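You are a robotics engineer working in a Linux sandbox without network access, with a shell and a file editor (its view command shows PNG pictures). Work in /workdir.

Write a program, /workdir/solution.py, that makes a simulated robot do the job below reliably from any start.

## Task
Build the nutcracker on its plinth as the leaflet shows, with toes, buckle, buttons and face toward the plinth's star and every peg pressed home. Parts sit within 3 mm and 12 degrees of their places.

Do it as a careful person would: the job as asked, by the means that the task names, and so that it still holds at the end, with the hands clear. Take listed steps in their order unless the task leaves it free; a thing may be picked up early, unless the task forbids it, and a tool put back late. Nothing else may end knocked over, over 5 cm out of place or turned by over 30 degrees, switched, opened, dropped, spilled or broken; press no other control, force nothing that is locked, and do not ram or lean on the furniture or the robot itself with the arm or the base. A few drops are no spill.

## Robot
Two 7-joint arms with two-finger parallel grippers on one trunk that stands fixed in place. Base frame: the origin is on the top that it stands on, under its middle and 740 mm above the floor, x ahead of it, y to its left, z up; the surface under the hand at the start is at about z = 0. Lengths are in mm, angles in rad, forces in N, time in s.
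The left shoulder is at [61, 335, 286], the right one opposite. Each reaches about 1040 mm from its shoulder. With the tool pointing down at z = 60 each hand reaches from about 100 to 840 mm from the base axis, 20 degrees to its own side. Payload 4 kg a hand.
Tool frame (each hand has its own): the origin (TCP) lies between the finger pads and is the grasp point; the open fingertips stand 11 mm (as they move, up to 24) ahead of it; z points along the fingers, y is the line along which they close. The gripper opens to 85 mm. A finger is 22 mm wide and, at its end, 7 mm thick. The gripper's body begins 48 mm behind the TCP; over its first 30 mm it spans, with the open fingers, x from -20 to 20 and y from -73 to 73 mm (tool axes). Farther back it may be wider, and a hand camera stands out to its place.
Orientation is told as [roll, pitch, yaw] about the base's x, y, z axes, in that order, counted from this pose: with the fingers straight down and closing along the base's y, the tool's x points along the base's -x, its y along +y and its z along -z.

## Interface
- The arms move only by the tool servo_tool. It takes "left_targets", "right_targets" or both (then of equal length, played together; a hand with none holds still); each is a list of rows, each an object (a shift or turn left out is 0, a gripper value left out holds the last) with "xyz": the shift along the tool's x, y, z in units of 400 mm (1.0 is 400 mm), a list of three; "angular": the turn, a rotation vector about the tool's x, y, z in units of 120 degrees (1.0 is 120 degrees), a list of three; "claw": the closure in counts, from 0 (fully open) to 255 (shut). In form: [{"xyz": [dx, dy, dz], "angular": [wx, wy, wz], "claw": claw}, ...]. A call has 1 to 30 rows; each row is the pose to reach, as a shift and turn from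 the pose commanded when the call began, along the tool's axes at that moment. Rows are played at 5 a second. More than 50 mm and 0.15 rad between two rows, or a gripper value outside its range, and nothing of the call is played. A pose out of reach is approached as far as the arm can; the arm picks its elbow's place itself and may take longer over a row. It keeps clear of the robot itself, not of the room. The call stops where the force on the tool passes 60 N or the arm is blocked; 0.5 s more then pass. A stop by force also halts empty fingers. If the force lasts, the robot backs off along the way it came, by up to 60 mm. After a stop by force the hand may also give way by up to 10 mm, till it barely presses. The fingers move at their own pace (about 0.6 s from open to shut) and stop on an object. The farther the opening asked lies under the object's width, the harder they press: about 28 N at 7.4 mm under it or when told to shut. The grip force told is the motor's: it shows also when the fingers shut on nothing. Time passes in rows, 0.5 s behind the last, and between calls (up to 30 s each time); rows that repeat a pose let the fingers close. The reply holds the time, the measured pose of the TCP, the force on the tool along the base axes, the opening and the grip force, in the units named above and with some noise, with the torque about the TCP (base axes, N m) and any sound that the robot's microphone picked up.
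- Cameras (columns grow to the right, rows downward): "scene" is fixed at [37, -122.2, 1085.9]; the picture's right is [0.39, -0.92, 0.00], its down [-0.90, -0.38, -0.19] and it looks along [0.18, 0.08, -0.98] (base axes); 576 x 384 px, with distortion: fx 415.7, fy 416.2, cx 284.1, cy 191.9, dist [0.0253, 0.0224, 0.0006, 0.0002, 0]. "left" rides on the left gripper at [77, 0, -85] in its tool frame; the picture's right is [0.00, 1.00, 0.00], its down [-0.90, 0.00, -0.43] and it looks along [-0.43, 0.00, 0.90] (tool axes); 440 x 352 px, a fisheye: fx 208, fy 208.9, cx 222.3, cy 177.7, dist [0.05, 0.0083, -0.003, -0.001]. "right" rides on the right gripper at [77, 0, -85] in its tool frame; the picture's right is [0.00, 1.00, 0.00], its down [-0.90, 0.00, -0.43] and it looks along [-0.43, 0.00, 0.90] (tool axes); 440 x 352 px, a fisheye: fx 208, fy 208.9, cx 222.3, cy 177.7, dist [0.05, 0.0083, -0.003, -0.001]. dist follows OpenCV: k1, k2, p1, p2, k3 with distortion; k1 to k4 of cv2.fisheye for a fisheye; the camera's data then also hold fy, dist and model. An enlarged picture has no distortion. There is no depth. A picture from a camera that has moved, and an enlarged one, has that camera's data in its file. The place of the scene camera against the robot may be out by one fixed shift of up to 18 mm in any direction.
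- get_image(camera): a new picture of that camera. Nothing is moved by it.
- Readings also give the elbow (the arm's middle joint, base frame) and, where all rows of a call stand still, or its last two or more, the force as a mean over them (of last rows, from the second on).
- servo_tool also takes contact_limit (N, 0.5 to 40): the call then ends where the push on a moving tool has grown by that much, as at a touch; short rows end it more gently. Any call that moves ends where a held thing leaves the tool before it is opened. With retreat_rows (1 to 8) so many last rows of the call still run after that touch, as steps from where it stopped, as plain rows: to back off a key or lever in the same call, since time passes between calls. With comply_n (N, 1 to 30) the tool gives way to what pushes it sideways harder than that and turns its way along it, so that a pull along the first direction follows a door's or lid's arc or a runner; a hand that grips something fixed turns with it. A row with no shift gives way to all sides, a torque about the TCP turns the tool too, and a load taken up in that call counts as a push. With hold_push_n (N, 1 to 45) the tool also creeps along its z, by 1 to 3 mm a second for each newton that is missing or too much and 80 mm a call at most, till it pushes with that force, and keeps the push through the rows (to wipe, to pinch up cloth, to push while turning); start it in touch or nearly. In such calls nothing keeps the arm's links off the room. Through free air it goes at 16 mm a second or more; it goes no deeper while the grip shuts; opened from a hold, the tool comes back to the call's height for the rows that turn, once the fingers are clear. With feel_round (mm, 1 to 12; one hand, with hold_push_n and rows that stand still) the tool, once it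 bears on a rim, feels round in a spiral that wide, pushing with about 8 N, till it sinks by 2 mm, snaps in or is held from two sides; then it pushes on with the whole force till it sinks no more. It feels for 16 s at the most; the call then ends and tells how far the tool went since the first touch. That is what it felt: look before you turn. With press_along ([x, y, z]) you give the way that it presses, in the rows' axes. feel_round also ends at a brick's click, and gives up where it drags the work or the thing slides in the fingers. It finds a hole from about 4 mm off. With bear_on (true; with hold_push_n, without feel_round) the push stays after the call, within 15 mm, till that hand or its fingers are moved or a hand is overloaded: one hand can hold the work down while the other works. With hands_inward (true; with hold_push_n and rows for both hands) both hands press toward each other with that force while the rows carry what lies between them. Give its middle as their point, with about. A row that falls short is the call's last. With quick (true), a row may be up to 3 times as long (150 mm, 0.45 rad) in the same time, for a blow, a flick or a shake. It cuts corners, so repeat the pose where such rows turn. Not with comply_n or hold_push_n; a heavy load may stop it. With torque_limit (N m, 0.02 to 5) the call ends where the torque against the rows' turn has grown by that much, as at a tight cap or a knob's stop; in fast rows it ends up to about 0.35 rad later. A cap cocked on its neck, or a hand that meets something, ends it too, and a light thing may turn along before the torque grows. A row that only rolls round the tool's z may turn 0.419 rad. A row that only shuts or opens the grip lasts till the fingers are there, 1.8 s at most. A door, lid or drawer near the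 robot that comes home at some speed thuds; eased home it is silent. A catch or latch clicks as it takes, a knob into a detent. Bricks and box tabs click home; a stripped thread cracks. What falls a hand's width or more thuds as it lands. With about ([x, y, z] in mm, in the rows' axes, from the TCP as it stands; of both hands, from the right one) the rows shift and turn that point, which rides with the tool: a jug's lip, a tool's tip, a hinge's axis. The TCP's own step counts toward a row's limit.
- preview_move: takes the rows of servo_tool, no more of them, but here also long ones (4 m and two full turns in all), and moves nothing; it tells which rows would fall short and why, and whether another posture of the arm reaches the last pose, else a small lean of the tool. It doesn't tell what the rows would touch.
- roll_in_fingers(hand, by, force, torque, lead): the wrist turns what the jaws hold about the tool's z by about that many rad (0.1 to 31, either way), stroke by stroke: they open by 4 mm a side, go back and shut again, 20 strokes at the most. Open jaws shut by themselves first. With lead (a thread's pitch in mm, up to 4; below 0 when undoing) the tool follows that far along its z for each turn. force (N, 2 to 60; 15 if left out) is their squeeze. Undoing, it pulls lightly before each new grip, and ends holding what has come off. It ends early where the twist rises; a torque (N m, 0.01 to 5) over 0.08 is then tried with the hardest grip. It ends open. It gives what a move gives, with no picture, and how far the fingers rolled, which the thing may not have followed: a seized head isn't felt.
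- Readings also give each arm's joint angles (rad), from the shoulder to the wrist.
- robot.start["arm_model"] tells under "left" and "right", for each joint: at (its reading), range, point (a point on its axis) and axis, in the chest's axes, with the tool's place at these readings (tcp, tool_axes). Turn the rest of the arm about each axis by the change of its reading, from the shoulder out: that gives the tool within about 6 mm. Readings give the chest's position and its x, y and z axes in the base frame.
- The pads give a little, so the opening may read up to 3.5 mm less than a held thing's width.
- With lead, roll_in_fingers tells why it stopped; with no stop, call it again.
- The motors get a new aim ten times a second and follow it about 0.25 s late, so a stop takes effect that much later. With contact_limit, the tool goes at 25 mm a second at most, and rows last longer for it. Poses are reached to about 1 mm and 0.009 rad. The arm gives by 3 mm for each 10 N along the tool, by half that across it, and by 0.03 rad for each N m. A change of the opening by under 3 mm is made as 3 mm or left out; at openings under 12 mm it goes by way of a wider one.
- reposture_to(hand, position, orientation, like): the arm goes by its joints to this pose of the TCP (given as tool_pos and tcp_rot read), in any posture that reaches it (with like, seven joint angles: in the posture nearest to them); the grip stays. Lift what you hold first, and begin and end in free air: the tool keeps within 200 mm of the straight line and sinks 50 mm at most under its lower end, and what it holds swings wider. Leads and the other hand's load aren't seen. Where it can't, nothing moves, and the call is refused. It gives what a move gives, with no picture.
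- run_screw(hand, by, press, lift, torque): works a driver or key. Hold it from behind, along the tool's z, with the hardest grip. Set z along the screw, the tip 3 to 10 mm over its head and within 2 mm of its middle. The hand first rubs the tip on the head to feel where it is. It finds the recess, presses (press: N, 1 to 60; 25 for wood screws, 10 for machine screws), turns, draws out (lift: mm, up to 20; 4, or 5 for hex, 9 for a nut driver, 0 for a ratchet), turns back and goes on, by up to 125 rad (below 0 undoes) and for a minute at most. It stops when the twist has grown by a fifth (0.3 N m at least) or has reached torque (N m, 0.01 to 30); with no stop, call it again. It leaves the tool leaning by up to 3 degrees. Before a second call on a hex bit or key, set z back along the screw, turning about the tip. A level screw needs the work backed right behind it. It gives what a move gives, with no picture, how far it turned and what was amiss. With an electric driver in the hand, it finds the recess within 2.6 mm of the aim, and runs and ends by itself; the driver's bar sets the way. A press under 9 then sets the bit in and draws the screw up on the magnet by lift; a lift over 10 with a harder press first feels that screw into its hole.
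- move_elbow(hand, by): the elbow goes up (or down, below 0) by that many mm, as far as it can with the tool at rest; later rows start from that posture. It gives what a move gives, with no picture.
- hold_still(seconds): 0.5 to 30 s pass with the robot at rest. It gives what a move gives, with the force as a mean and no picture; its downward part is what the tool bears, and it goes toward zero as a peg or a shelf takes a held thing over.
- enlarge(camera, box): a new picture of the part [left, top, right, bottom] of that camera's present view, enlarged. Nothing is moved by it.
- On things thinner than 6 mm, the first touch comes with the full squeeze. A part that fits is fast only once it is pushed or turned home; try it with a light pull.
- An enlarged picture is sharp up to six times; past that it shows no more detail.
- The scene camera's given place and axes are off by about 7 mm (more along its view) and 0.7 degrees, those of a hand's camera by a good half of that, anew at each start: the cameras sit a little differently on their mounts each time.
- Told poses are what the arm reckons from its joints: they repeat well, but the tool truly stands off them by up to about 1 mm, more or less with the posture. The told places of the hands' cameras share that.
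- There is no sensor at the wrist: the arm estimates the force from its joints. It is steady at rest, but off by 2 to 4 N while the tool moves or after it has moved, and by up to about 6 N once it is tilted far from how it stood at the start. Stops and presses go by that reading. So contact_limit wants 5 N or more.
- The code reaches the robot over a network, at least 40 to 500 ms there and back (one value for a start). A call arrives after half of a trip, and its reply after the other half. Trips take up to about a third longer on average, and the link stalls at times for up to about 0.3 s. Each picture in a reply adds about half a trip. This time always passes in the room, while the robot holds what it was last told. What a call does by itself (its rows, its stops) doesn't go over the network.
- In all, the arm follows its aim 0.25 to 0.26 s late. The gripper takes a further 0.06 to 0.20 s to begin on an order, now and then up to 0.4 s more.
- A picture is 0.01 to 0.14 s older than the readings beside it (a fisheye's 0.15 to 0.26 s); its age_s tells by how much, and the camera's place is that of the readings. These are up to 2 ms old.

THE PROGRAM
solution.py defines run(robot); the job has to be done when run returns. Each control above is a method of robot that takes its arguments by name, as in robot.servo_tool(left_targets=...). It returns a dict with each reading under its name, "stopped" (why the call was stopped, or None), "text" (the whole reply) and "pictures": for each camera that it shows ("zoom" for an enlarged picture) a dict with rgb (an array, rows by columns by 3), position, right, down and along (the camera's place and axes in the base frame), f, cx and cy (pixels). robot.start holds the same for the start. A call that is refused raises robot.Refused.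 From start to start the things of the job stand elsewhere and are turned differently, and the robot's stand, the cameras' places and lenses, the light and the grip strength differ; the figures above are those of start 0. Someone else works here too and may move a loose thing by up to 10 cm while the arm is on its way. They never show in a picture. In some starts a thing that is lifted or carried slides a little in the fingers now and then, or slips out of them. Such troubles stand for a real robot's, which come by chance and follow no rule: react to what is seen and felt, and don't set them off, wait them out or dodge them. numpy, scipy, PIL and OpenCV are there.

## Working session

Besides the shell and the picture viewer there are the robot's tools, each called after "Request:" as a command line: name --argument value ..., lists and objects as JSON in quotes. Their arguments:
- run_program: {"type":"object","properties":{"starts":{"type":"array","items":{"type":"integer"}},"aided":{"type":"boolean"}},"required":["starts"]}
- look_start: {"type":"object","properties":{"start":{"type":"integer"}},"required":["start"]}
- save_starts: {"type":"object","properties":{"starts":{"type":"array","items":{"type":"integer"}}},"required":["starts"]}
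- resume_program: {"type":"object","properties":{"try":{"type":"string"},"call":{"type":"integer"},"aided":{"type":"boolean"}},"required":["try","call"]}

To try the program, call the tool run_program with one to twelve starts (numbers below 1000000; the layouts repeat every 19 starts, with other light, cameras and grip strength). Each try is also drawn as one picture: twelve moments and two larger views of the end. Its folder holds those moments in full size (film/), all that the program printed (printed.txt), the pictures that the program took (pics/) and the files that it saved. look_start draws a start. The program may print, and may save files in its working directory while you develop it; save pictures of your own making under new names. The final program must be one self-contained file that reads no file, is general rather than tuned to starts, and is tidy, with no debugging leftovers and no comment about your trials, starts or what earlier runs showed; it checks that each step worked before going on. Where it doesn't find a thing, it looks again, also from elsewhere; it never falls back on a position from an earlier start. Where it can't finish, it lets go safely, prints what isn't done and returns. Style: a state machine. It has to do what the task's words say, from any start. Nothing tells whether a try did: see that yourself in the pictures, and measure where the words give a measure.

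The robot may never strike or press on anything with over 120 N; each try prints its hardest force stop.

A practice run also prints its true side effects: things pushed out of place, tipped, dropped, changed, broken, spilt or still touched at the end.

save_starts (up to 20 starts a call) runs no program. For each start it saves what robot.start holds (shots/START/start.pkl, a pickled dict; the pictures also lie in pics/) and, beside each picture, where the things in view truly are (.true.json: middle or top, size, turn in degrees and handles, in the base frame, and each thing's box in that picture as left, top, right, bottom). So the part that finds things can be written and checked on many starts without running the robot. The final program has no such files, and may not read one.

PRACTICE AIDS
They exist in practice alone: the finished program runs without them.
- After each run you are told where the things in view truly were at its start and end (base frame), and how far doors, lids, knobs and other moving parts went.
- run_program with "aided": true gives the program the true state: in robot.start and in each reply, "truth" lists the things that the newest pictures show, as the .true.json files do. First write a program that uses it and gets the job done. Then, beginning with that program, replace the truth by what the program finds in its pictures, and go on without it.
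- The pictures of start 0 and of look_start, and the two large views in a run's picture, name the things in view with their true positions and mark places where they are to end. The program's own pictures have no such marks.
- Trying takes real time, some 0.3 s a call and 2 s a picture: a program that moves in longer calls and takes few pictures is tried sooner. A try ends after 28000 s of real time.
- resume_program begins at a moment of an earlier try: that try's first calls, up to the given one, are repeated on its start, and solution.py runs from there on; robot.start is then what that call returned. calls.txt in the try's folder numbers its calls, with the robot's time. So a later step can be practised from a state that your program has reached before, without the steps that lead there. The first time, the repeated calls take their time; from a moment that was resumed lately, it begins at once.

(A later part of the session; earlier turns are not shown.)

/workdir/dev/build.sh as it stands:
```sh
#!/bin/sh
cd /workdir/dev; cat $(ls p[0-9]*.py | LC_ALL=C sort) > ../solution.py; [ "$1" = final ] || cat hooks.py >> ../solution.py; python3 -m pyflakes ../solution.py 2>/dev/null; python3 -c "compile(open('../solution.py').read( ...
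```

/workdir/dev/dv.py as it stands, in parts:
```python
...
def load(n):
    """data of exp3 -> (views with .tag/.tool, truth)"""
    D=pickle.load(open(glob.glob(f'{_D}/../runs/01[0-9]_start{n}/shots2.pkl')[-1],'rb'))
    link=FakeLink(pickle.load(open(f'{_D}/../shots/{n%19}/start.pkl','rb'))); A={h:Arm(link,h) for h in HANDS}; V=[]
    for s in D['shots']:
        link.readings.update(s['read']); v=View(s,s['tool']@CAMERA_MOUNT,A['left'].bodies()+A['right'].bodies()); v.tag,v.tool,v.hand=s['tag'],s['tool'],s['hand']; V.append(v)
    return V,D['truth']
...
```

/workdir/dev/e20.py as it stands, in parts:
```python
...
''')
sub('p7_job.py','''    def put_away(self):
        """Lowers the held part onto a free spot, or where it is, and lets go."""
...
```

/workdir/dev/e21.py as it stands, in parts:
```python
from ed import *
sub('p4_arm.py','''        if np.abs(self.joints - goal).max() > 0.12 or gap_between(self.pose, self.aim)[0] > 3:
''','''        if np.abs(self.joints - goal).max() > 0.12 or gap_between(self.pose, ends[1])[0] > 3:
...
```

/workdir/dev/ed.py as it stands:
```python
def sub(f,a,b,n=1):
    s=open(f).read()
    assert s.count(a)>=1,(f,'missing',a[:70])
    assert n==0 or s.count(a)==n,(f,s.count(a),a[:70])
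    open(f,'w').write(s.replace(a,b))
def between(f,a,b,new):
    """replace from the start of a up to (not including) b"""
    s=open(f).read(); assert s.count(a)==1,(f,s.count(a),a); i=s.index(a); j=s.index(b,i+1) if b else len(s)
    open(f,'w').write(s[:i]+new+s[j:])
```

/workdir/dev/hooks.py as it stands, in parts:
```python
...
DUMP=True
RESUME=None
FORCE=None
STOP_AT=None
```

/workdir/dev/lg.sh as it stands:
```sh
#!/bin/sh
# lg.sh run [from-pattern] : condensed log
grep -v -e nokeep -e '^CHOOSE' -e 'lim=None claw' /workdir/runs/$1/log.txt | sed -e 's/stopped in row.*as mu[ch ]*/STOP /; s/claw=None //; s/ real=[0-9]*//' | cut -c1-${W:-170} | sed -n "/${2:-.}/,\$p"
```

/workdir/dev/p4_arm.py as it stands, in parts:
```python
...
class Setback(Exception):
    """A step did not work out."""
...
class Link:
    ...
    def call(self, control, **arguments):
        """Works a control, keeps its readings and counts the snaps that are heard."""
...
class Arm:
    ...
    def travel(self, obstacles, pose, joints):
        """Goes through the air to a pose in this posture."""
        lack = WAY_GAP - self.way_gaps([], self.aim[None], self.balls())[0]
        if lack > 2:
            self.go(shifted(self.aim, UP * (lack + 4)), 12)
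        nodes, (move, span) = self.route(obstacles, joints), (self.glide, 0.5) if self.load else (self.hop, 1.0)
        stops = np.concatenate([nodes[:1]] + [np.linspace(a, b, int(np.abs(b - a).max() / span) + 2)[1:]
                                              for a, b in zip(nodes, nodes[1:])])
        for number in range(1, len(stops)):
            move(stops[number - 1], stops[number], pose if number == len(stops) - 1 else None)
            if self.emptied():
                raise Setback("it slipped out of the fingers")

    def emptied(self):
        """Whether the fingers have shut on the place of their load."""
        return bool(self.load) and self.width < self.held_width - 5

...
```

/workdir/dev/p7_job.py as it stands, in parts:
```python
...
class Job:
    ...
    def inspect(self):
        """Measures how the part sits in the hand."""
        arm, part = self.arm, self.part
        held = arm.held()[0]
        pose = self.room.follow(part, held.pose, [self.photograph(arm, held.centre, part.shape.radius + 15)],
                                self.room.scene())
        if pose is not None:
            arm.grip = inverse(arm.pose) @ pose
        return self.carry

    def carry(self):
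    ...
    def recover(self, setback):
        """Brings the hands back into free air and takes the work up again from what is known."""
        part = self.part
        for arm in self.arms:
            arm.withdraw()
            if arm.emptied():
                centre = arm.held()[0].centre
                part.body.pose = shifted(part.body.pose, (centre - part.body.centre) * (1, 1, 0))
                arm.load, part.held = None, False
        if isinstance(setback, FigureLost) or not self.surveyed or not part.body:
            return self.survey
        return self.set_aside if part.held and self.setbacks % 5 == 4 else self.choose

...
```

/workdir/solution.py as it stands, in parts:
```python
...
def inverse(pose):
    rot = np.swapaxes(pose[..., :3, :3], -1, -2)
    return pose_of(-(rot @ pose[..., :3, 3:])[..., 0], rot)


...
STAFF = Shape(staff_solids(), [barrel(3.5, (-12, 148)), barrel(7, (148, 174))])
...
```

View /workdir/v/a.png

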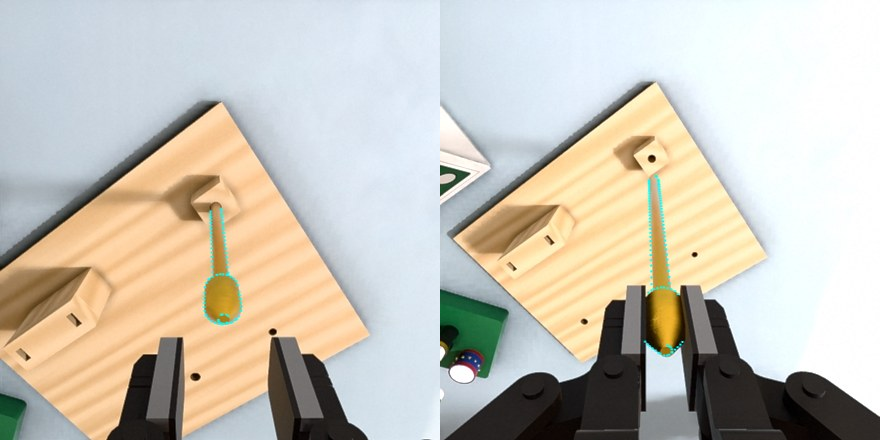

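```bash
cd /workdir/dev; cat > e22.py <<'E'
from ed import *
sub('p4_arm.py','''            if self.emptied():
                raise Setback("it slipped out of the fingers")

    def emptied(self):
        """Whether the fingers have shut on the place of their load."""
''','''            if self.slipped():
                raise Setback("it slipped in the fingers")

    def slipped(self):
        """Whether the fingers have closed in, as their load has gone or has slid to a narrower hold."""
''')
sub('p7_job.py','''        """Measures how the part sits in the hand."""
''','''        """Measures how the part sits in the hand. One that has slid too far to be found is put down,
        but for the thin staff, which may not show against a board and is measured at the figure."""
''')
sub('p7_job.py','''            arm.grip = inverse(arm.pose) @ pose
        return self.carry
''','''            arm.grip = inverse(arm.pose) @ pose
        return self.set_aside if pose is None and part.shape is not STAFF else self.carry
''')
sub('p7_job.py','''            if arm.emptied():
                centre''','''            if arm.slipped():
                self.link.call("hold_still", seconds=1)
                if arm.width > 2:
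                    arm.held_width = arm.width + 1
                    return self.set_aside
                centre''')
E
python3 e22.py; grep -n emptied p*.py hooks.py; ./build.sh; sed -i "s#^RESUME=None#RESUME='/workdir/runs/036_start86/state532_carry.pkl'#; s#^STOP_AT=None#STOP_AT='choose'#" ../solution.py; cp /workdir/runs/036_start90/state469_carry.pkl /workdir/dev/state469_inspect.pkl
```

```text
2697 ../solution.py
```

Request:
resume_program --try "036_start86" --call 532

```text
start 86: the program ran to its end; ended at 1216 s after 88 calls; force stops 0; side effects: none; picture: runs/037_start86/film.png
truly, at the start (base frame, mm): plinth middle [431.0, 4.0, 12.0], turned -61.0 degrees; belted waist middle [253.0, 197.0, 24.0], turned -180.0 degrees; bent arm middle [422.0, -241.0, 54.0], turned -90.0 degrees; straight arm middle [435.0, -308.0, 49.0], turned -90.0 degrees; long staff middle [435.0, -415.0, 96.0], turned -90.0 degrees; booted leg middle [221.0, 372.0, 10.0], turned 32.0 degrees; booted leg middle [309.0, 285.0, 46.0], turned -90.0 degrees; buttoned coat middle [425.0, 181.0, 34.0], turned -90.0 degrees; bearded head middle [540.0, 245.0, 17.0], turned -88.0 degrees; tall hat middle [227.0, -200.0, 20.0], turned 151.0 degrees; hat plume middle [248.0, -422.0, 8.0], turned -138.0 degrees; toy drum middle [184.0, -332.0, 18.0], turned 88.0 degrees; head board middle [375.0, -320.0, 37.0], turned -90.0 degrees; body board middle [375.0, 250.0, 8.0], turned -90.0 degrees; nutcracker leaflet middle [625.0, 4.0, 133.0], turned -90.0 degrees
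truly, at the end (base frame, mm): plinth middle [431.0, 4.0, 12.0], turned -61.0 degrees; belted waist middle [442.0, 9.0, 99.0], turned -61.0 degrees; bent arm middle [415.0, 31.0, 141.0], turned -61.0 degrees; straight arm middle [458.0, -19.0, 136.0], turned -61.0 degrees; long staff middle [435.0, -415.0, 96.0], turned -90.0 degrees; booted leg middle [431.0, 18.0, 55.0], turned -61.0 degrees; booted leg middle [444.0, -4.0, 55.0], turned -61.0 degrees; buttoned coat middle [442.0, 9.0, 131.0], turned -61.0 degrees; bearded head middle [442.0, 9.0, 175.0], turned -61.0 degrees; tall hat middle [227.0, -200.0, 20.0], turned 151.0 degrees; hat plume middle [248.0, -422.0, 8.0], turned -138.0 degrees; toy drum middle [434.0, -45.0, 32.0], turned -4.0 degrees; nutcracker leaflet middle [625.0, 4.0, 133.0], turned -90.0 degrees; body board middle [375.0, 250.0, 8.0], turned -90.0 degrees; head board middle [375.0, -320.0, 37.0], turned -90.0 degrees
head: it slipped in the fingers
```

```bash
cd /workdir/dev; W=150 ./lg.sh 037_start86 | head -24; ./build.sh; sed -i "s#^RESUME=None#RESUME='/workdir/dev/state469_inspect.pkl'#; s#^STOP_AT=None#STOP_AT='choose'#" ../solution.py
```

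```text
CARRY head #532 t=1053
   plan l c=7.6 g=0.0 w=21+None as=0 at=[ -1.6  10.7 -30.7] lean -1/41 [350.4 270.   34.7]
RECOVER head #533 t=1057 it slipped in the fingers
SET_ASIDE head #534 t=1058
    #544 l lim=7 w=8.0 F=[-2.   1.5  0.3] off=[-251.6   21.8 -128.2] STOP 
LOCATE head #547 t=1084
   pin o001 2746.0 [333.9 227.4  30.9] tilt 89 first 0.59/2.4 best[0] 0.59/2.4
PICK head #554 t=1095
   plan l c=3.7 g=1.2 w=36+13.0 as=0 at=[ 0.2 11.3 37.6] lean 59/30 (0, 12, 160)
   follow o002 first 0.74/2.6 moved [0.3 0.6]
INSPECT head #568 t=1133
   follow o003 first 0.74/1.9 moved [1.9 0.6]
CARRY head #570 t=1134
   plan l c=0.8 g=0.0 w=36+None as=0 at=[ 0.1 12.4 38.2] lean -1/31 (0, 12, 160)
ALIGN head #578 t=1164
   gauge o004 off [-0.6  1.3 37.9] 13.9 fig [-0.2 -0.9 -0.5] first 0.57/0.3 best[3] 0.58/0.3 moved [ 0.1 13.8]
CARRY head #582 t=1167
   plan l c=1.3 g=0.0 w=36+None as=0 at=[ 3.2 11.8 38.1] lean -1/31 (0, 12, 160)
ALIGN head #585 t=1177
   gauge o005 off [-0.3  0.1 37.2] 0.1 fig [ 0.4  0.1 -0.3] first 0.61/0.3 best[1] 0.62/0.3 moved [0.2 0.3]
   gauge o006 off [-0.2  0.3 22.2] 0.2 fig [-0.1 -0.2  0. ] first 0.59/0.2 best[3] 0.59/0.2 moved [0.1 0.1]
INSERT head #594 t=1188
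    #596 l lim=7 w=34.0 F=[-2.   1.4 -1.7] off=[ 0.  -0.1  6.4] STOP 
    push #596 6.4/-2 6.3/2 6.4/6 6.3/8 6.0/9 5.9/11 5.5/12 5.2/14 5.0/16 4.9/16 4.5/18 4.3/19 0.5/15snap 0.4/18 0.4/19 0.4/21 0.4/22 side [ 0.2 -0.7] 
2697 ../solution.py
```

Request:
resume_program --try "036_start90" --call 469

```text
start 90: the program ran to its end; ended at 837 s after 41 calls; force stops 0; side effects: none; picture: runs/038_start90/film.png
truly, at the start (base frame, mm): plinth middle [398.0, 4.0, 12.0], turned -22.0 degrees; belted waist middle [343.0, 179.0, 28.0], turned -38.0 degrees; bent arm middle [427.0, -248.0, 54.0], turned -92.0 degrees; straight arm middle [438.0, -316.0, 49.0], turned -92.0 degrees; long staff middle [435.0, -422.0, 96.0], turned -92.0 degrees; booted leg middle [228.0, 192.0, 10.0], turned -156.0 degrees; booted leg middle [309.0, 285.0, 46.0], turned -90.0 degrees; buttoned coat middle [425.0, 181.0, 34.0], turned -90.0 degrees; bearded head middle [551.0, 248.0, 17.0], turned 110.0 degrees; tall hat middle [250.0, -184.0, 20.0], turned 169.0 degrees; hat plume middle [252.0, -399.0, 8.0], turned -47.0 degrees; toy drum middle [222.0, -340.0, 15.0], turned -94.0 degrees; nutcracker leaflet middle [622.0, -13.0, 133.0], turned -92.0 degrees; body board middle [375.0, 250.0, 8.0], turned -90.0 degrees; head board middle [378.0, -325.0, 37.0], turned -92.0 degrees
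truly, at the end (base frame, mm): plinth middle [397.0, 4.0, 12.0], turned -22.0 degrees; belted waist middle [402.0, 15.0, 99.0], turned -25.0 degrees; bent arm middle [427.0, -248.0, 54.0], turned -92.0 degrees; straight arm middle [438.0, -316.0, 49.0], turned -92.0 degrees; long staff middle [435.0, -422.0, 96.0], turned -92.0 degrees; booted leg middle [388.0, 15.0, 55.0], turned -26.0 degrees; booted leg middle [412.0, 5.0, 55.0], turned -23.0 degrees; buttoned coat middle [401.0, 15.0, 132.0], turned -25.0 degrees; bearded head middle [551.0, 248.0, 17.0], turned 110.0 degrees; tall hat middle [250.0, -184.0, 20.0], turned 169.0 degrees; hat plume middle [252.0, -399.0, 8.0], turned -47.0 degrees; toy drum middle [430.0, -33.0, 32.0], turned -169.0 degrees; nutcracker leaflet middle [622.0, -13.0, 133.0], turned -92.0 degrees; head board middle [378.0, -325.0, 37.0], turned -92.0 degrees; body board middle [375.0, 250.0, 8.0], turned -90.0 degrees
```

```bash
cd /workdir/dev; W=150 ./lg.sh 038_start90 | head -30; ls /workdir/runs | tail -3
```

```text
INSPECT coat #469 t=791
   follow o001 first 0.10/-0.2 best[1] 0.84/2.9 moved [36.9  3.8]
CARRY coat #470 t=791
   plan l c=0.2 g=0.0 w=61+None as=0 at=[-0.8  1.4 67.1] lean -1/15 (0, 12, 112)
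ALIGN coat #477 t=809
   gauge o002 off [ 0.  -0.  37.4] 0.4 fig [-0.8  0.6 -0.4] first 0.82/2.3 moved [0.5 0.5]
   gauge o003 off [-0.2 -0.2 22.4] 0.2 fig [ 0.4 -0.2 -0. ] first 0.84/2.5 moved [0.5 0.1]
INSERT coat #486 t=816
    #488 l lim=7 w=58.1 F=[-0.7 -1.2  2.1] off=[-0.3  0.1  6.4] STOP 
    push #488 6.4/2 6.2/6 6.2/8 6.1/12 6.2/13 5.3/12 5.1/13 4.6/15 4.3/16 3.9/18 3.2/19 3.0/21 2.7/22 -0.5/17 -3.6/14snap side [-1.2 -1.9] F [ 2.  -2.
VERIFY coat #507 t=836
   gauge o004 off [-0.2 -0.3  1.2] 2.8 fig [-0.2 -0.2 -0. ] first 0.85/2.8 moved [4.8 3. ]
END t 837.0 real 694 calls 510 cpu 5 rss 123 /workdir/runs/038_start90 2 True
036_start95
037_start86
038_start90
```

```bash
cd /workdir/dev; ./build.sh final; python3 lint.py; cd ..; grep -n "open(\|pickle\|hooks\|truth\|RESUME\|import \|print(" solution.py; grep -n -i "#.*\(start [0-9]\|trial\|earlier run\|tried\|debug\|todo\)" solution.py; sed -n 1,40p solution.py; md5sum solution.py
```

```text
2570 ../solution.py
no docstring: ['head_solids']
long [] blank3 0
12:import collections
13:import contextlib
14:import copy
15:import functools
16:import itertools
18:import cv2
19:import numpy as np
20:from scipy.sparse.csgraph import dijkstra
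21:from scipy.spatial import ConvexHull
22:from scipy.spatial.transform import Rotation
2085:                print(f"{self.part.name if self.part else 'survey'}: {setback}")
2566:        print("Not done: " + ", ".join(undone) if undone else "The nutcracker is built.")
"""Builds the wooden nutcracker on its plinth with two arms and their hand cameras.

Each thing is modelled by a few convex solids. Its pose is searched for by its paints, then fitted by its edges.
A planner chooses the hand and the grasp that suit both where a part lies and where it is to go. The state machine
at the end of this file takes the parts in the leaflet's order:

    survey > take_stock > choose > locate > pick > inspect > carry > align > insert > verify (> press) > choose ...

A part that cannot go straight to its seat goes by way of lay_down, pass_on, set_aside or rake.
A step that fails leads to recover, and from there to a new look. Lengths are in mm, forces in N.
"""
import collections
import contextlib
import copy
import functools
import itertools

import cv2
import numpy as np
from scipy.sparse.csgraph import dijkstra
from scipy.spatial import ConvexHull
from scipy.spatial.transform import Rotation

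HANDS = ("left", "right")
UP = np.array([0.0, 0.0, 1.0])


# ---------------------------------------------------------------- rigid transforms

def unit(v):
    v = np.asarray(v, float)
    return v / (np.linalg.norm(v, axis=-1, keepdims=True) + 1e-12)


def turn(rotvec):
    """The rotation matrix for a rotation vector (rad), or a stack of them."""
    return Rotation.from_rotvec(np.reshape(rotvec, (-1, 3))).as_matrix().reshape(np.shape(rotvec) + (3,))


def turn_about(axis, degrees):
88cada6314318d31b70dc09454753686  solution.py
```

```bash
cd /workdir; grep -n -A14 "^def head_solids" solution.py | cut -c1-140; grep -n "  # \|^# [^-]" solution.py | cut -c1-150
```

```text
262:def head_solids():
263-    hair = [(r * np.cos(a), r * np.sin(a), z) for z, r in ((10, 16.7), (12, 17.9), (39, 17.9), (39.9, 16.9))
264-            for a in np.radians(np.linspace(-16, 196, 21))]
265-    half = [stud("white", (7.2, -15, 31), (3, 2, 3.3)), stud("black", (7.2, -16.5, 31), (1.9, 1, 1.9)),
266-            Solid([(11, -16, 23.3), (8, -16, 19.8), (11, -13, 23.3), (8, -14, 19.8), (0, -18, 23), (0, -18, 20)],
267-                  "black")]
268-    return [peg(0, -10), loft("skin", (0, 10), (10, 10)), loft("skin", (10, 15), (11.7, 17), (40, 17)), hole(40, 4.2),
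269-            Solid(hair, "white"), block("white", (-7, 7), (-18.5, -11), (2, 14), 1),
270-            block("red", (-7, 7), (-17.6, -14), (14.5, 19.6)), block("white", (-5.8, 5.8), (-17.9, -14), (15.2, 19)),
271-            Solid([(-2, -16, 23), (2, -16, 23), (0, -20.5, 23), (0, -16.5, 31)], "skin")] + half + mirrored(half)
272-
273-
274-def hat_solids():
275-    return [peg(0, -10), loft("black", (0, 19.4), (3, 19.4)), loft("black", (3, 18), (42, 20)),
276-            loft("gold", (4, 18.9), (9, 18.9)), loft("gold", (37, 20.2), (41, 20.2)), hole(42, 3.3)]
334:EASEL_NOOKS = ((-170, 70, 20), (170, 70, 20))       # where a part can roll under the leaflet
359:# How each paint looks in light and shade, as Gaussians over (warmth, greenness, brightness):
360:# paint, weight, mean and the lower triangle of the covariance's Cholesky factor.
747:FAR = 60.0      # gaps wider than this are not told apart
937:TALL_HEIGHT = 275.0     # a hand on its way stays over the leaflet and the figure till those are found,
938:LOOSE_HEIGHT = 88.0     # always over any part that may lie or stand about,
939:WAY_GAP = 14.0          # and so far from all that is known
940:CARRY_STEP = 8.0        # how far a load moves in one row
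941:GIVE, TWIST_GIVE = 0.15, 3e-5       # the arm's give: mm for each N (twice that along the tool), rad for each N mm
942:OVER_FINGERS = pose_of(rot=turn_about("x", -13))    # a camera turned so sees its target clear of the fingers
1626:WIDE_SPARE, NARROW_SPARE = 13.0, 9.0    # how much wider than a part the hand opens
1627:RAKE_LENGTH = 22.0                      # how far a part is drawn out of a narrow place
1628:PASSING_HEIGHT = 170.0                  # where one hand gives a part to the other
1629:PASSING_BACK = 50.0                     # how far the hands keep back from it before and after
1630:PEG_WIDTH = 8.0                         # a part pinched by its peg alone is apt to spring away
1816:        self.tried, self.laid = [], []      # the grasps by which the part was taken, the sides up that it was laid with
2055:SETBACKS_ALLOWED = 14       # for each part
2056:SURVEY_SPOTS = ((470, 420), (470, 110), (160, 130), (160, 480))     # for the left hand; mirrored for the right
2058:PECKS = [np.vstack([np.zeros(3), ways_up(np.arange(first, 360, 90), [0])[0] * aside])     # where a peg feels
2059:         for first, aside in ((0, 1.1), (45, 1.2), (0, 2.2), (45, 2.2))]                  # for its hole, round by round
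2060:LOOSE_FORCES = 5, 8, 12, 12         # the most that a part is pushed with, in the grip and then press by press,
2061:SNAP_FORCES = 22, 28, 38, 45        # if it sits loosely and if it snaps home
2090:    # ---- means that the states share
2287:    # ---- states
```

Request:
run_program --starts '[96,97,98,99,100,101,102,103,104,105,106,107]'

```text
start 96: the program ran to its end; ended at 1808 s after 909 calls; force stops 0; side effects: none; picture: runs/039_start96/film.png
truly, at the start (base frame, mm): plinth middle [386.0, -29.0, 12.0], turned -87.0 degrees; belted waist middle [394.0, 262.0, 28.0], turned 75.0 degrees; bent arm middle [422.0, -241.0, 54.0], turned -90.0 degrees; straight arm middle [435.0, -308.0, 49.0], turned -90.0 degrees; long staff middle [435.0, -415.0, 96.0], turned -90.0 degrees; booted leg middle [195.0, 405.0, 10.0], turned 44.0 degrees; booted leg middle [309.0, 285.0, 46.0], turned -90.0 degrees; buttoned coat middle [425.0, 181.0, 34.0], turned -90.0 degrees; bearded head middle [588.0, 329.0, 17.0], turned 165.0 degrees; tall hat middle [199.0, -241.0, 20.0], turned -164.0 degrees; hat plume middle [222.0, -333.0, 8.0], turned -82.0 degrees; toy drum middle [315.0, -310.0, 23.0], turned -90.0 degrees; head board middle [375.0, -320.0, 37.0], turned -90.0 degrees; nutcracker leaflet middle [627.0, 59.0, 133.0], turned -91.0 degrees; body board middle [375.0, 250.0, 8.0], turned -90.0 degrees
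truly, at the end (base frame, mm): plinth middle [386.0, -29.0, 12.0], turned -87.0 degrees; belted waist middle [399.0, -28.0, 99.0], turned -86.0 degrees; bent arm middle [383.0, 3.0, 141.0], turned -86.0 degrees; straight arm middle [401.0, -61.0, 136.0], turned -86.0 degrees; long staff middle [370.0, 11.0, 105.0], turned -109.0 degrees; booted leg middle [394.0, -42.0, 55.0], turned -87.0 degrees; booted leg middle [392.0, -16.0, 55.0], turned -85.0 degrees; buttoned coat middle [399.0, -28.0, 131.0], turned -86.0 degrees; bearded head middle [399.0, -28.0, 175.0], turned -86.0 degrees; tall hat middle [399.0, -28.0, 216.0], turned 114.0 degrees; hat plume middle [398.0, -28.0, 251.0], turned -80.0 degrees; toy drum middle [367.0, -74.0, 32.0], turned -59.0 degrees; head board middle [375.0, -320.0, 37.0], turned -90.0 degrees
first leg: stopped in row 7 (left hand): the held thing left the tool; the commanded pose is now the measured one
head: stopped in row 1 (right hand): the held thing left the tool; the commanded pose is now the measured one
staff: it is not where it was seen
The nutcracker is built.

start 97: the program ran to its end; ended at 1586 s after 838 calls; force stops 0; side effects: none; picture: runs/039_start97/film.png
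truly, at the start (base frame, mm): plinth middle [202.0, 107.0, 12.0], turned 125.0 degrees; belted waist middle [275.0, 378.0, 28.0], turned 13.0 degrees; bent arm middle [326.0, -150.0, 54.0], turned -93.0 degrees; straight arm middle [336.0, -217.0, 49.0], turned -93.0 degrees; long staff middle [331.0, -324.0, 96.0], turned -93.0 degrees; booted leg middle [38.0, 467.0, 10.0], turned -46.0 degrees; booted leg middle [209.0, 385.0, 46.0], turned -90.0 degrees; buttoned coat middle [325.0, 281.0, 34.0], turned -90.0 degrees; bearded head middle [350.0, 553.0, 17.0], turned 176.0 degrees; tall hat middle [136.0, -176.0, 20.0], turned 84.0 degrees; hat plume middle [146.0, -279.0, 8.0], turned -36.0 degrees; toy drum middle [216.0, -213.0, 23.0], turned -93.0 degrees; nutcracker leaflet middle [519.0, 118.0, 133.0], turned -90.0 degrees; head board middle [275.0, -226.0, 37.0], turned -93.0 degrees; body board middle [275.0, 350.0, 8.0], turned -90.0 degrees
truly, at the end (base frame, mm): plinth middle [202.0, 108.0, 12.0], turned 125.0 degrees; belted waist middle [192.0, 101.0, 99.0], turned 125.0 degrees; bent arm middle [222.0, 82.0, 141.0], turned 125.0 degrees; straight arm middle [174.0, 127.0, 136.0], turned 125.0 degrees; long staff middle [238.0, 84.0, 105.0], turned -107.0 degrees; booted leg middle [189.0, 115.0, 55.0], turned 125.0 degrees; booted leg middle [204.0, 93.0, 55.0], turned 124.0 degrees; buttoned coat middle [192.0, 101.0, 131.0], turned 125.0 degrees; bearded head middle [192.0, 101.0, 175.0], turned 124.0 degrees; tall hat middle [192.0, 101.0, 216.0], turned 170.0 degrees; hat plume middle [192.0, 101.0, 251.0], turned -74.0 degrees; toy drum middle [195.0, 156.0, 32.0], turned -103.0 degrees; body board middle [275.0, 350.0, 8.0], turned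 -90.0 degrees
The nutcracker is built.

start 98: the program ran to its end; ended at 1407 s after 822 calls; force stops 0; side effects: none; picture: runs/039_start98/film.png
truly, at the start (base frame, mm): plinth middle [400.0, -69.0, 12.0], turned -144.0 degrees; belted waist middle [299.0, 190.0, 28.0], turned -14.0 degrees; bent arm middle [425.0, -233.0, 54.0], turned -87.0 degrees; straight arm middle [442.0, -299.0, 49.0], turned -87.0 degrees; long staff middle [448.0, -406.0, 96.0], turned -87.0 degrees; booted leg middle [301.0, 339.0, 46.0], turned -85.0 degrees; booted leg middle [306.0, 279.0, 46.0], turned -85.0 degrees; buttoned coat middle [429.0, 185.0, 34.0], turned -85.0 degrees; bearded head middle [442.0, 63.0, 17.0], turned 2.0 degrees; tall hat middle [209.0, -183.0, 20.0], turned 179.0 degrees; hat plume middle [245.0, -368.0, 8.0], turned 154.0 degrees; toy drum middle [168.0, -336.0, 18.0], turned -100.0 degrees; nutcracker leaflet middle [616.0, -47.0, 133.0], turned -90.0 degrees; body board middle [374.0, 249.0, 8.0], turned -85.0 degrees; head board middle [383.0, -314.0, 37.0], turned -87.0 degrees
truly, at the end (base frame, mm): plinth middle [400.0, -69.0, 12.0], turned -144.0 degrees; belted waist middle [408.0, -79.0, 99.0], turned -144.0 degrees; bent arm middle [426.0, -49.0, 141.0], turned -144.0 degrees; straight arm middle [381.0, -98.0, 136.0], turned -144.0 degrees; long staff middle [424.0, -33.0, 105.0], turned -174.0 degrees; booted leg middle [394.0, -82.0, 55.0], turned -144.0 degrees; booted leg middle [415.0, -66.0, 55.0], turned -144.0 degrees; buttoned coat middle [408.0, -79.0, 131.0], turned -144.0 degrees; bearded head middle [407.0, -79.0, 175.0], turned -143.0 degrees; tall hat middle [407.0, -79.0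, 216.0], turned 175.0 degrees; hat plume middle [407.0, -79.0, 251.0], turned -63.0 degrees; toy drum middle [352.0, -77.0, 32.0], turned -2.0 degrees; head board middle [383.0, -314.0, 37.0], turned -87.0 degrees
waist: it has moved
head: it does not show in the hand
head: it does not show in the hand
head: it does not show in the hand
The nutcracker is built.

start 99: the program ran to its end; ended at 1739 s after 831 calls; force stops 0; side effects: none; picture: runs/039_start99/film.png
truly, at the start (base frame, mm): plinth middle [386.0, 37.0, 12.0], turned 68.0 degrees; belted waist middle [366.0, 357.0, 28.0], turned 127.0 degrees; bent arm middle [422.0, -141.0, 54.0], turned -90.0 degrees; straight arm middle [435.0, -208.0, 49.0], turned -90.0 degrees; long staff middle [435.0, -315.0, 96.0], turned -90.0 degrees; booted leg middle [172.0, 188.0, 10.0], turned -143.0 degrees; booted leg middle [212.0, 322.0, 10.0], turned -97.0 degrees; buttoned coat middle [506.0, 210.0, 27.0], turned 86.0 degrees; bearded head middle [346.0, 538.0, 17.0], turned 2.0 degrees; tall hat middle [236.0, -112.0, 20.0], turned -92.0 degrees; hat plume middle [315.0, -290.0, 24.0], turned -90.0 degrees; toy drum middle [127.0, -246.0, 18.0], turned -31.0 degrees; body board middle [375.0, 350.0, 8.0], turned -90.0 degrees; nutcracker leaflet middle [625.0, 65.0, 133.0], turned -90.0 degrees; head board middle [375.0, -220.0, 37.0], turned -90.0 degrees
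truly, at the end (base frame, mm): plinth middle [386.0, 37.0, 12.0], turned 68.0 degrees; belted waist middle [375.0, 42.0, 99.0], turned 68.0 degrees; bent arm middle [375.0, 7.0, 141.0], turned 68.0 degrees; straight arm middle [387.0, 72.0, 136.0], turned 68.0 degrees; long staff middle [385.0, -6.0, 105.0], turned 106.0 degrees; booted leg middle [385.0, 52.0, 55.0], turned 69.0 degrees; booted leg middle [375.0, 27.0, 55.0], turned 68.0 degrees; buttoned coat middle [375.0, 42.0, 131.0], turned 68.0 degrees; bearded head middle [375.0, 42.0, 175.0], turned 67.0 degrees; tall hat middle [375.0, 42.0, 216.0], turned 72.0 degrees; hat plume middle [375.0, 42.0, 251.0], turned -116.0 degrees; toy drum middle [423.0, 70.0, 32.0], turned 9.0 degrees; body board middle [375.0, 350.0, 8.0], turned -90.0 degrees
The nutcracker is built.

start 100: the program ran to its end; ended at 1291 s after 747 calls; force stops 0; side effects: none; picture: runs/039_start100/film.png
truly, at the start (base frame, mm): plinth middle [235.0, 97.0, 12.0], turned 56.0 degrees; belted waist middle [216.0, 285.0, 28.0], turned 29.0 degrees; bent arm middle [372.0, -141.0, 54.0], turned -90.0 degrees; straight arm middle [385.0, -209.0, 49.0], turned -90.0 degrees; long staff middle [385.0, -315.0, 96.0], turned -90.0 degrees; booted leg middle [184.0, 350.0, 10.0], turned -167.0 degrees; booted leg middle [260.0, 385.0, 46.0], turned -90.0 degrees; buttoned coat middle [375.0, 281.0, 34.0], turned -90.0 degrees; bearded head middle [475.0, 463.0, 17.0], turned -83.0 degrees; tall hat middle [165.0, -82.0, 20.0], turned -4.0 degrees; hat plume middle [177.0, -240.0, 8.0], turned 19.0 degrees; toy drum middle [265.0, -210.0, 23.0], turned -90.0 degrees; nutcracker leaflet middle [577.0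, 75.0, 133.0], turned -91.0 degrees; head board middle [325.0, -220.0, 37.0], turned -90.0 degrees; body board middle [325.0, 350.0, 8.0], turned -90.0 degrees
truly, at the end (base frame, mm): plinth middle [235.0, 96.0, 12.0], turned 56.0 degrees; belted waist middle [226.0, 103.0, 99.0], turned 56.0 degrees; bent arm middle [218.0, 69.0, 141.0], turned 55.0 degrees; straight arm middle [244.0, 130.0, 136.0], turned 56.0 degrees; long staff middle [224.0, 54.0, 105.0], turned -84.0 degrees; booted leg middle [237.0, 111.0, 55.0], turned 56.0 degrees; booted leg middle [223.0, 89.0, 55.0], turned 56.0 degrees; buttoned coat middle [225.0, 103.0, 131.0], turned 56.0 degrees; bearded head middle [225.0, 103.0, 175.0], turned 55.0 degrees; tall hat middle [225.0, 103.0, 216.0], turned -4.0 degrees; hat plume middle [225.0, 103.0, 251.0], turned 43.0 degrees; toy drum middle [278.0, 120.0, 32.0], turned -86.0 degrees; body board middle [325.0, 350.0, 8.0], turned -90.0 degrees
The nutcracker is built.

start 101: the program ran to its end; ended at 1776 s after 877 calls; force stops 0; side effects: none; picture: runs/039_start101/film.png
truly, at the start (base frame, mm): plinth middle [328.0, -62.0, 12.0], turned 28.0 degrees; belted waist middle [277.0, 163.0, 28.0], turned -139.0 degrees; bent arm middle [397.0, -290.0, 54.0], turned -89.0 degrees; straight arm middle [411.0, -357.0, 49.0], turned -89.0 degrees; long staff middle [412.0, -463.0, 96.0], turned -89.0 degrees; booted leg middle [216.0, 338.0, 10.0], turned -9.0 degrees; booted leg middle [264.0, 234.0, 46.0], turned -91.0 degrees; buttoned coat middle [377.0, 128.0, 34.0], turned -91.0 degrees; bearded head middle [531.0, 325.0, 25.0], turned -119.0 degrees; tall hat middle [160.0, -322.0, 20.0],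 turned -168.0 degrees; hat plume middle [188.0, -422.0, 8.0], turned -31.0 degrees; toy drum middle [53.0, -451.0, 18.0], turned -63.0 degrees; nutcracker leaflet middle [575.0, -85.0, 133.0], turned -90.0 degrees; head board middle [351.0, -369.0, 37.0], turned -89.0 degrees; body board middle [329.0, 197.0, 8.0], turned -91.0 degrees
truly, at the end (base frame, mm): plinth middle [328.0, -61.0, 12.0], turned 28.0 degrees; belted waist middle [323.0, -51.0, 99.0], turned 27.0 degrees; bent arm middle [301.0, -77.0, 141.0], turned 27.0 degrees; straight arm middle [352.0, -36.0, 136.0], turned 27.0 degrees; long staff middle [300.0, -93.0, 105.0], turned 118.0 degrees; booted leg middle [337.0, -50.0, 55.0], turned 26.0 degrees; booted leg middle [314.0, -62.0, 55.0], turned 28.0 degrees; buttoned coat middle [323.0, -51.0, 131.0], turned 27.0 degrees; bearded head middle [323.0, -51.0, 175.0], turned 28.0 degrees; tall hat middle [323.0, -51.0, 216.0], turned -70.0 degrees; hat plume middle [323.0, -51.0, 251.0], turned -38.0 degrees; toy drum middle [377.0, -60.0, 32.0], turned 40.0 degrees; head board middle [351.0, -369.0, 37.0], turned -89.0 degrees
plume: it has moved
The nutcracker is built.

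start 102: the program ran to its end; ended at 1585 s after 762 calls; force stops 0; side effects: none; picture: runs/039_start102/film.png
truly, at the start (base frame, mm): plinth middle [368.0, -91.0, 12.0], turned 71.0 degrees; belted waist middle [270.0, 135.0, 28.0], turned -90.0 degrees; bent arm middle [372.0, -291.0, 54.0], turned -90.0 degrees; straight arm middle [385.0, -359.0, 49.0], turned -90.0 degrees; long staff middle [385.0, -465.0, 96.0], turned -90.0 degrees; booted leg middle [138.0, 87.0, 10.0], turned -145.0 degrees; booted leg middle [260.0, 235.0, 46.0], turned -90.0 degrees; buttoned coat middle [375.0, 131.0, 34.0], turned -90.0 degrees; bearded head middle [510.0, 287.0, 17.0], turned -65.0 degrees; tall hat middle [157.0, -333.0, 20.0], turned -177.0 degrees; hat plume middle [180.0, -382.0, 8.0], turned -137.0 degrees; toy drum middle [265.0, -360.0, 23.0], turned -90.0 degrees; nutcracker leaflet middle [569.0, -68.0, 133.0], turned -86.0 degrees; head board middle [325.0, -370.0, 37.0], turned -90.0 degrees; body board middle [325.0, 200.0, 8.0], turned -90.0 degrees
truly, at the end (base frame, mm): plinth middle [368.0, -91.0, 12.0], turned 72.0 degrees; belted waist middle [357.0, -87.0, 99.0], turned 72.0 degrees; bent arm middle [360.0, -122.0, 141.0], turned 72.0 degrees; straight arm middle [368.0, -56.0, 136.0], turned 72.0 degrees; long staff middle [385.0, -465.0, 96.0], turned -90.0 degrees; booted leg middle [358.0, -101.0, 55.0], turned 71.0 degrees; booted leg middle [366.0, -77.0, 55.0], turned 71.0 degrees; buttoned coat middle [357.0, -87.0, 131.0], turned 72.0 degrees; bearded head middle [509.0, 542.0, 17.0], turned -112.0 degrees; tall hat middle [157.0, -333.0, 20.0], turned -177.0 degrees; hat plume middle [180.0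, -382.0, 8.0], turned -137.0 degrees; toy drum middle [403.0, -56.0, 32.0], turned 35.0 degrees; head board middle [325.0, -370.0, 37.0], turned -90.0 degrees
head: stopped in row 12 (left hand): the held thing left the tool; the commanded pose is now the measured one
head: it is not where it was seen
head: no grasp suits
head: no grasp suits
head: no grasp suits
head: no grasp suits
head: no grasp suits
head: no grasp suits
head: no grasp suits
head: no grasp suits
head: no grasp suits
head: no grasp suits
head: no grasp suits
head: no grasp suits
Not done: head, hat, plume, staff

start 103: the program ran to its end; ended at 1737 s after 901 calls; force stops 0; side effects: none; picture: runs/039_start103/film.png
truly, at the start (base frame, mm): plinth middle [310.0, -78.0, 12.0], turned -29.0 degrees; belted waist middle [201.0, 216.0, 23.0], turned 57.0 degrees; bent arm middle [372.0, -241.0, 54.0], turned -90.0 degrees; straight arm middle [385.0, -309.0, 49.0], turned -90.0 degrees; long staff middle [385.0, -415.0, 96.0], turned -90.0 degrees; booted leg middle [198.0, 331.0, 10.0], turned 12.0 degrees; booted leg middle [260.0, 285.0, 46.0], turned -90.0 degrees; buttoned coat middle [375.0, 181.0, 34.0], turned -90.0 degrees; bearded head middle [375.0, 330.0, 30.0], turned -90.0 degrees; tall hat middle [142.0, -211.0, 20.0], turned -62.0 degrees; hat plume middle [198.0, -343.0, 7.0], turned 62.0 degrees; toy drum middle [182.0, -417.0, 15.0], turned -87.0 degrees; nutcracker leaflet middle [575.0, 11.0, 133.0], turned -92.0 degrees; head board middle [325.0, -320.0, 37.0], turned -90.0 degrees; body board middle [325.0, 250.0, 8.0], turned -90.0 degrees
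truly, at the end (base frame, mm): plinth middle [310.0, -78.0, 12.0], turned -29.0 degrees; belted waist middle [317.0, -68.0, 99.0], turned -29.0 degrees; bent arm middle [282.0, -63.0, 141.0], turned -30.0 degrees; straight arm middle [345.0, -83.0, 136.0], turned -29.0 degrees; long staff middle [269.0, -71.0, 105.0], turned 87.0 degrees; booted leg middle [302.0, -66.0, 55.0], turned -29.0 degrees; booted leg middle [325.0, -79.0, 55.0], turned -29.0 degrees; buttoned coat middle [317.0, -68.0, 131.0], turned -29.0 degrees; bearded head middle [317.0, -68.0, 175.0], turned -29.0 degrees; tall hat middle [317.0, -68.0, 216.0], turned -90.0 degrees; hat plume middle [317.0, -68.0, 251.0], turned 79.0 degrees; toy drum middle [338.0, -119.0, 32.0], turned -57.0 degrees; head board middle [324.0, -320.0, 37.0], turned -90.0 degrees; body board middle [325.0, 250.0, 8.0], turned -90.0 degrees
staff: it is not where it was seen
The nutcracker is built.

start 104: the program ran to its end; ended at 1566 s after 813 calls; force stops 0; side effects: none; picture: runs/039_start104/film.png
truly, at the start (base frame, mm): plinth middle [402.0, -2.0, 12.0], turned 178.0 degrees; belted waist middle [296.0, 412.0, 28.0], turned 126.0 degrees; bent arm middle [438.0, -163.0, 54.0], turned -90.0 degrees; straight arm middle [452.0, -231.0, 49.0], turned -90.0 degrees; long staff middle [453.0, -337.0, 96.0], turned -90.0 degrees; booted leg middle [217.0, 220.0, 10.0], turned 162.0 degrees; booted leg middle [205.0, 299.0, 12.0], turned -89.0 degrees; buttoned coat middle [446.0, 159.0, 20.0], turned 161.0 degrees; bearded head middle [479.0, 534.0, 17.0], turned 75.0 degrees; tall hat middle [229.0, -104.0, 20.0], turned 109.0 degrees; hat plume middle [232.0, -307.0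, 8.0], turned -35.0 degrees; toy drum middle [186.0, -223.0, 18.0], turned 65.0 degrees; head board middle [392.0, -242.0, 37.0], turned -90.0 degrees; nutcracker leaflet middle [632.0, 79.0, 133.0], turned -90.0 degrees; body board middle [385.0, 350.0, 8.0], turned -90.0 degrees
truly, at the end (base frame, mm): plinth middle [402.0, -2.0, 12.0], turned 178.0 degrees; belted waist middle [402.0, -15.0, 99.0], turned 178.0 degrees; bent arm middle [435.0, -2.0, 141.0], turned 178.0 degrees; straight arm middle [370.0, -13.0, 136.0], turned 178.0 degrees; long staff middle [443.0, 11.0, 105.0], turned -130.0 degrees; booted leg middle [389.0, -8.0, 55.0], turned 176.0 degrees; booted leg middle [415.0, -9.0, 55.0], turned 179.0 degrees; buttoned coat middle [402.0, -15.0, 131.0], turned 178.0 degrees; bearded head middle [402.0, -15.0, 175.0], turned 178.0 degrees; tall hat middle [402.0, -15.0, 216.0], turned 76.0 degrees; hat plume middle [402.0, -15.0, 251.0], turned 85.0 degrees; toy drum middle [359.0, 21.0, 32.0], turned -160.0 degrees; body board middle [385.0, 350.0, 8.0], turned -90.0 degrees
The nutcracker is built.

start 105: the program ran to its end; ended at 1432 s after 787 calls; force stops 0; side effects: none; picture: runs/039_start105/film.png
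truly, at the start (base frame, mm): plinth middle [431.0, 4.0, 12.0], turned -61.0 degrees; belted waist middle [253.0, 197.0, 24.0], turned -180.0 degrees; bent arm middle [422.0, -241.0, 54.0], turned -90.0 degrees; straight arm middle [435.0, -308.0, 49.0], turned -90.0 degrees; long staff middle [435.0, -415.0, 96.0], turned -90.0 degrees; booted leg middle [221.0, 372.0, 10.0], turned 32.0 degrees; booted leg middle [309.0, 285.0, 46.0], turned -90.0 degrees; buttoned coat middle [425.0, 181.0, 34.0], turned -90.0 degrees; bearded head middle [540.0, 245.0, 17.0], turned -88.0 degrees; tall hat middle [227.0, -200.0, 20.0], turned 151.0 degrees; hat plume middle [248.0, -422.0, 8.0], turned -138.0 degrees; toy drum middle [184.0, -332.0, 18.0], turned 88.0 degrees; nutcracker leaflet middle [625.0, 4.0, 133.0], turned -90.0 degrees; body board middle [375.0, 250.0, 8.0], turned -90.0 degrees; head board middle [375.0, -320.0, 37.0], turned -90.0 degrees
truly, at the end (base frame, mm): plinth middle [431.0, 4.0, 12.0], turned -61.0 degrees; belted waist middle [442.0, 10.0, 99.0], turned -61.0 degrees; bent arm middle [415.0, 31.0, 141.0], turned -61.0 degrees; straight arm middle [458.0, -18.0, 136.0], turned -61.0 degrees; long staff middle [400.0, 31.0, 105.0], turned -133.0 degrees; booted leg middle [431.0, 19.0, 55.0], turned -62.0 degrees; booted leg middle [443.0, -4.0, 55.0], turned -60.0 degrees; buttoned coat middle [442.0, 10.0, 131.0], turned -61.0 degrees; bearded head middle [442.0, 10.0, 175.0], turned -60.0 degrees; tall hat middle [442.0, 9.0, 216.0], turned -124.0 degrees; hat plume middle [442.0, 9.0, 251.0], turned -69.0 degrees; toy drum middle [434.0, -45.0, 32.0], turned 33.0 degrees; head board middle [375.0, -320.0, 37.0], turned -90.0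 degrees
head: the fingers did not close on it
head: the fingers did not close on it
The nutcracker is built.

start 106: the program ran to its end; ended at 3428 s after 1794 calls; force stops 0; side effects: none; picture: runs/039_start106/film.png
truly, at the start (base frame, mm): plinth middle [312.0, -14.0, 12.0], turned 10.0 degrees; belted waist middle [350.0, 180.0, 28.0], turned -93.0 degrees; bent arm middle [424.0, -249.0, 54.0], turned -87.0 degrees; straight arm middle [441.0, -315.0, 49.0], turned -87.0 degrees; long staff middle [447.0, -421.0, 96.0], turned -87.0 degrees; booted leg middle [251.0, 200.0, 11.0], turned 59.0 degrees; booted leg middle [308.0, 260.0, 46.0], turned -90.0 degrees; buttoned coat middle [423.0, 155.0, 34.0], turned -90.0 degrees; bearded head middle [623.0, 237.0, 17.0], turned 61.0 degrees; tall hat middle [317.0, -243.0, 31.0], turned -87.0 degrees; hat plume middle [258.0, -364.0, 8.0], turned -140.0 degrees; toy drum middle [176.0, -348.0, 18.0], turned 23.0 degrees; body board middle [373.0, 224.0, 8.0], turned -90.0 degrees; head board middle [382.0, -329.0, 37.0], turned -87.0 degrees; nutcracker leaflet middle [625.0, -35.0, 133.0], turned -90.0 degrees
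truly, at the end (base frame, mm): plinth middle [312.0, -14.0, 12.0], turned 10.0 degrees; belted waist middle [311.0, -7.0, 104.0], turned 9.0 degrees; bent arm middle [284.0, -41.0, 137.0], turned 8.0 degrees; straight arm middle [345.0, -17.0, 137.0], turned 10.0 degrees; long staff middle [446.0, -421.0, 96.0], turned -87.0 degrees; booted leg middle [323.0, -5.0, 55.0], turned 9.0 degrees; booted leg middle [298.0, -9.0, 55.0], turned 9.0 degrees; buttoned coat middle [313.0, -20.0, 133.0], turned 9.0 degrees; bearded head middle [316.0, -38.0, 174.0], turned 9.0 degrees; tall hat middle [318.0, -56.0, 211.0], turned -140.0 degrees; hat plume middle [320.0, -70.0, 242.0], turned -81.0 degrees; toy drum middle [359.0, -28.0, 32.0], turned 5.0 degrees; head board middle [382.0, -329.0, 37.0], turned -87.0 degrees
first leg: it has moved
plume: the figure is not where it was
plume: it is not where it was seen
plume: it is not where it was seen
plume: it is not where it was seen
plume: it is not where it was seen
plume: it is not where it was seen
plume: it is not where it was seen
plume: it is not where it was seen
plume: it is not where it was seen
plume: it is not where it was seen
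plume: it is not where it was seen
plume: it is not where it was seen
plume: it is not where it was seen
plume: it is not where it was seen
Not done: plume, staff

start 107: the program ran to its end; ended at 1446 s after 837 calls; force stops 0; side effects: none; picture: runs/039_start107/film.png
truly, at the start (base frame, mm): plinth middle [296.0, -17.0, 12.0], turned 12.0 degrees; belted waist middle [253.0, 262.0, 23.0], turned 78.0 degrees; bent arm middle [422.0, -191.0, 54.0], turned -90.0 degrees; straight arm middle [435.0, -258.0, 49.0], turned -90.0 degrees; long staff middle [435.0, -365.0, 96.0], turned -90.0 degrees; booted leg middle [249.0, 354.0, 10.0], turned 12.0 degrees; booted leg middle [309.0, 335.0, 46.0], turned -90.0 degrees; buttoned coat middle [425.0, 231.0, 34.0], turned -90.0 degrees; bearded head middle [478.0, 473.0, 17.0], turned 96.0 degrees; tall hat middle [119.0, -201.0, 20.0], turned 175.0 degrees; hat plume middle [252.0, -377.0, 8.0], turned -48.0 degrees; toy drum middle [315.0, -260.0, 23.0], turned -90.0 degrees; nutcracker leaflet middle [614.0, 63.0, 133.0], turned -93.0 degrees; head board middle [375.0, -270.0, 37.0], turned -90.0 degrees; body board middle [375.0, 300.0, 8.0], turned -90.0 degrees
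truly, at the end (base frame, mm): plinth middle [296.0, -16.0, 12.0], turned 12.0 degrees; belted waist middle [294.0, -4.0, 99.0], turned 12.0 degrees; bent arm middle [265.0, -24.0, 141.0], turned 12.0 degrees; straight arm middle [325.0, 2.0, 136.0], turned 12.0 degrees; long staff middle [260.0, -38.0, 105.0], turned 113.0 degrees; booted leg middle [282.0, -13.0, 55.0], turned 11.0 degrees; booted leg middle [307.0, -7.0, 55.0], turned 12.0 degrees; buttoned coat middle [294.0, -4.0, 131.0], turned 12.0 degrees; bearded head middle [294.0, -4.0, 175.0], turned 12.0 degrees; tall hat middle [294.0, -4.0, 216.0], turned -177.0 degrees; hat plume middle [294.0, -4.0, 251.0], turned -31.0 degrees; toy drum middle [343.0, -29.0, 32.0], turned -145.0 degrees; body board middle [375.0, 300.0, 8.0], turned -90.0 degrees
first leg: the fingers did not close on it
first leg: it has moved
The nutcracker is built.
```

```bash
cd /workdir/runs/039_start106; ls; ls pics | wc -l; ls pics | grep png | sed -n '1,3p;150,153p'; ls film; awk '{print $NF}' calls.txt | uniq -c | awk '{s+=$1; if(s>700 && s<900) printf "%d:%s*%d ", s,substr($2,1,5),$1}'
```

```text
calls.txt
film
film.png
pics
printed.txt
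solution.py
736
000_left.png
000_right.png
000_scene.png
1545_zoom.png
1548_zoom.png
1551_zoom.png
1554_zoom.png
00_0s.png
01_72s.png
02_127s.png
03_319s.png
04_606s.png
05_834s.png
06_1163s.png
07_1434s.png
08_1967s.png
09_2694s.png
10_2986s.png
11_3428s.png
708:servo*16 709:hold_*1 711:enlar*2 712:repos*1 713:hold_*1 714:enlar*1 717:repos*3 718:hold_*1 719:enlar*1 720:servo*1 722:repos*2 723:servo*1 724:hold_*1 725:enlar*1 729:servo*4 730:hold_*1 731:enlar*1 732:repos*1 733:servo*1 734:repos*1 735:servo*1 736:repos*1 737:servo*1 738:repos*1 739:servo*1 740:repos*1 741:servo*1 742:hold_*1 743:enlar*1 744:hold_*1 745:enlar*1 746:servo*1 747:hold_*1 749:enlar*2 767:servo*18 768:hold_*1 770:enlar*2 777:repos*7 778:hold_*1 779:enlar*1 780:repos*1 781:hold_*1 782:enlar*1 784:repos*2 785:hold_*1 786:enlar*1 787:repos*1 788:hold_*1 789:enlar*1 790:repos*1 791:hold_*1 792:enlar*1 793:repos*1 794:hold_*1 795:enlar*1 796:repos*1 797:hold_*1 798:enlar*1 799:repos*1 800:hold_*1 801:enlar*1 803:repos*2 804:hold_*1 805:enlar*1 807:repos*2 808:hold_*1 809:enlar*1 811:repos*2 812:hold_*1 813:enlar*1 816:repos*3 817:hold_*1 818:enlar*1 819:repos*1 820:hold_*1 821:enlar*1 824:repos*3 825:hold_*1 826:enlar*1 828:repos*2 829:hold_*1 830:enlar*1 836:repos*6 837:hold_*1 838:enlar*1 839:repos*1 840:hold_*1 841:enlar*1 843:repos*2 844:hold_*1 845:enlar*1 850:repos*5 851:hold_*1 852:enlar*1 853:repos*1 854:hold_*1 855:enlar*1 856:repos*1 857:hold_*1 858:enlar*1 859:repos*1 860:hold_*1 861:enlar*1 862:repos*1 863:hold_*1 864:enlar*1 865:repos*1 866:hold_*1 867:enlar*1 868:repos*1 869:hold_*1 870:enlar*1 871:repos*1 872:hold_*1 873:enlar*1 875:repos*2 876:hold_*1 877:enlar*1 880:repos*3 881:hold_*1 882:enlar*1 883:repos*1 884:hold_*1 885:enlar*1 887:repos*2 888:hold_*1 889:enlar*1 890:repos*1 891:hold_*1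 892:enlar*1 897:repos*5 898:hold_*1 899:enlar*1 
```

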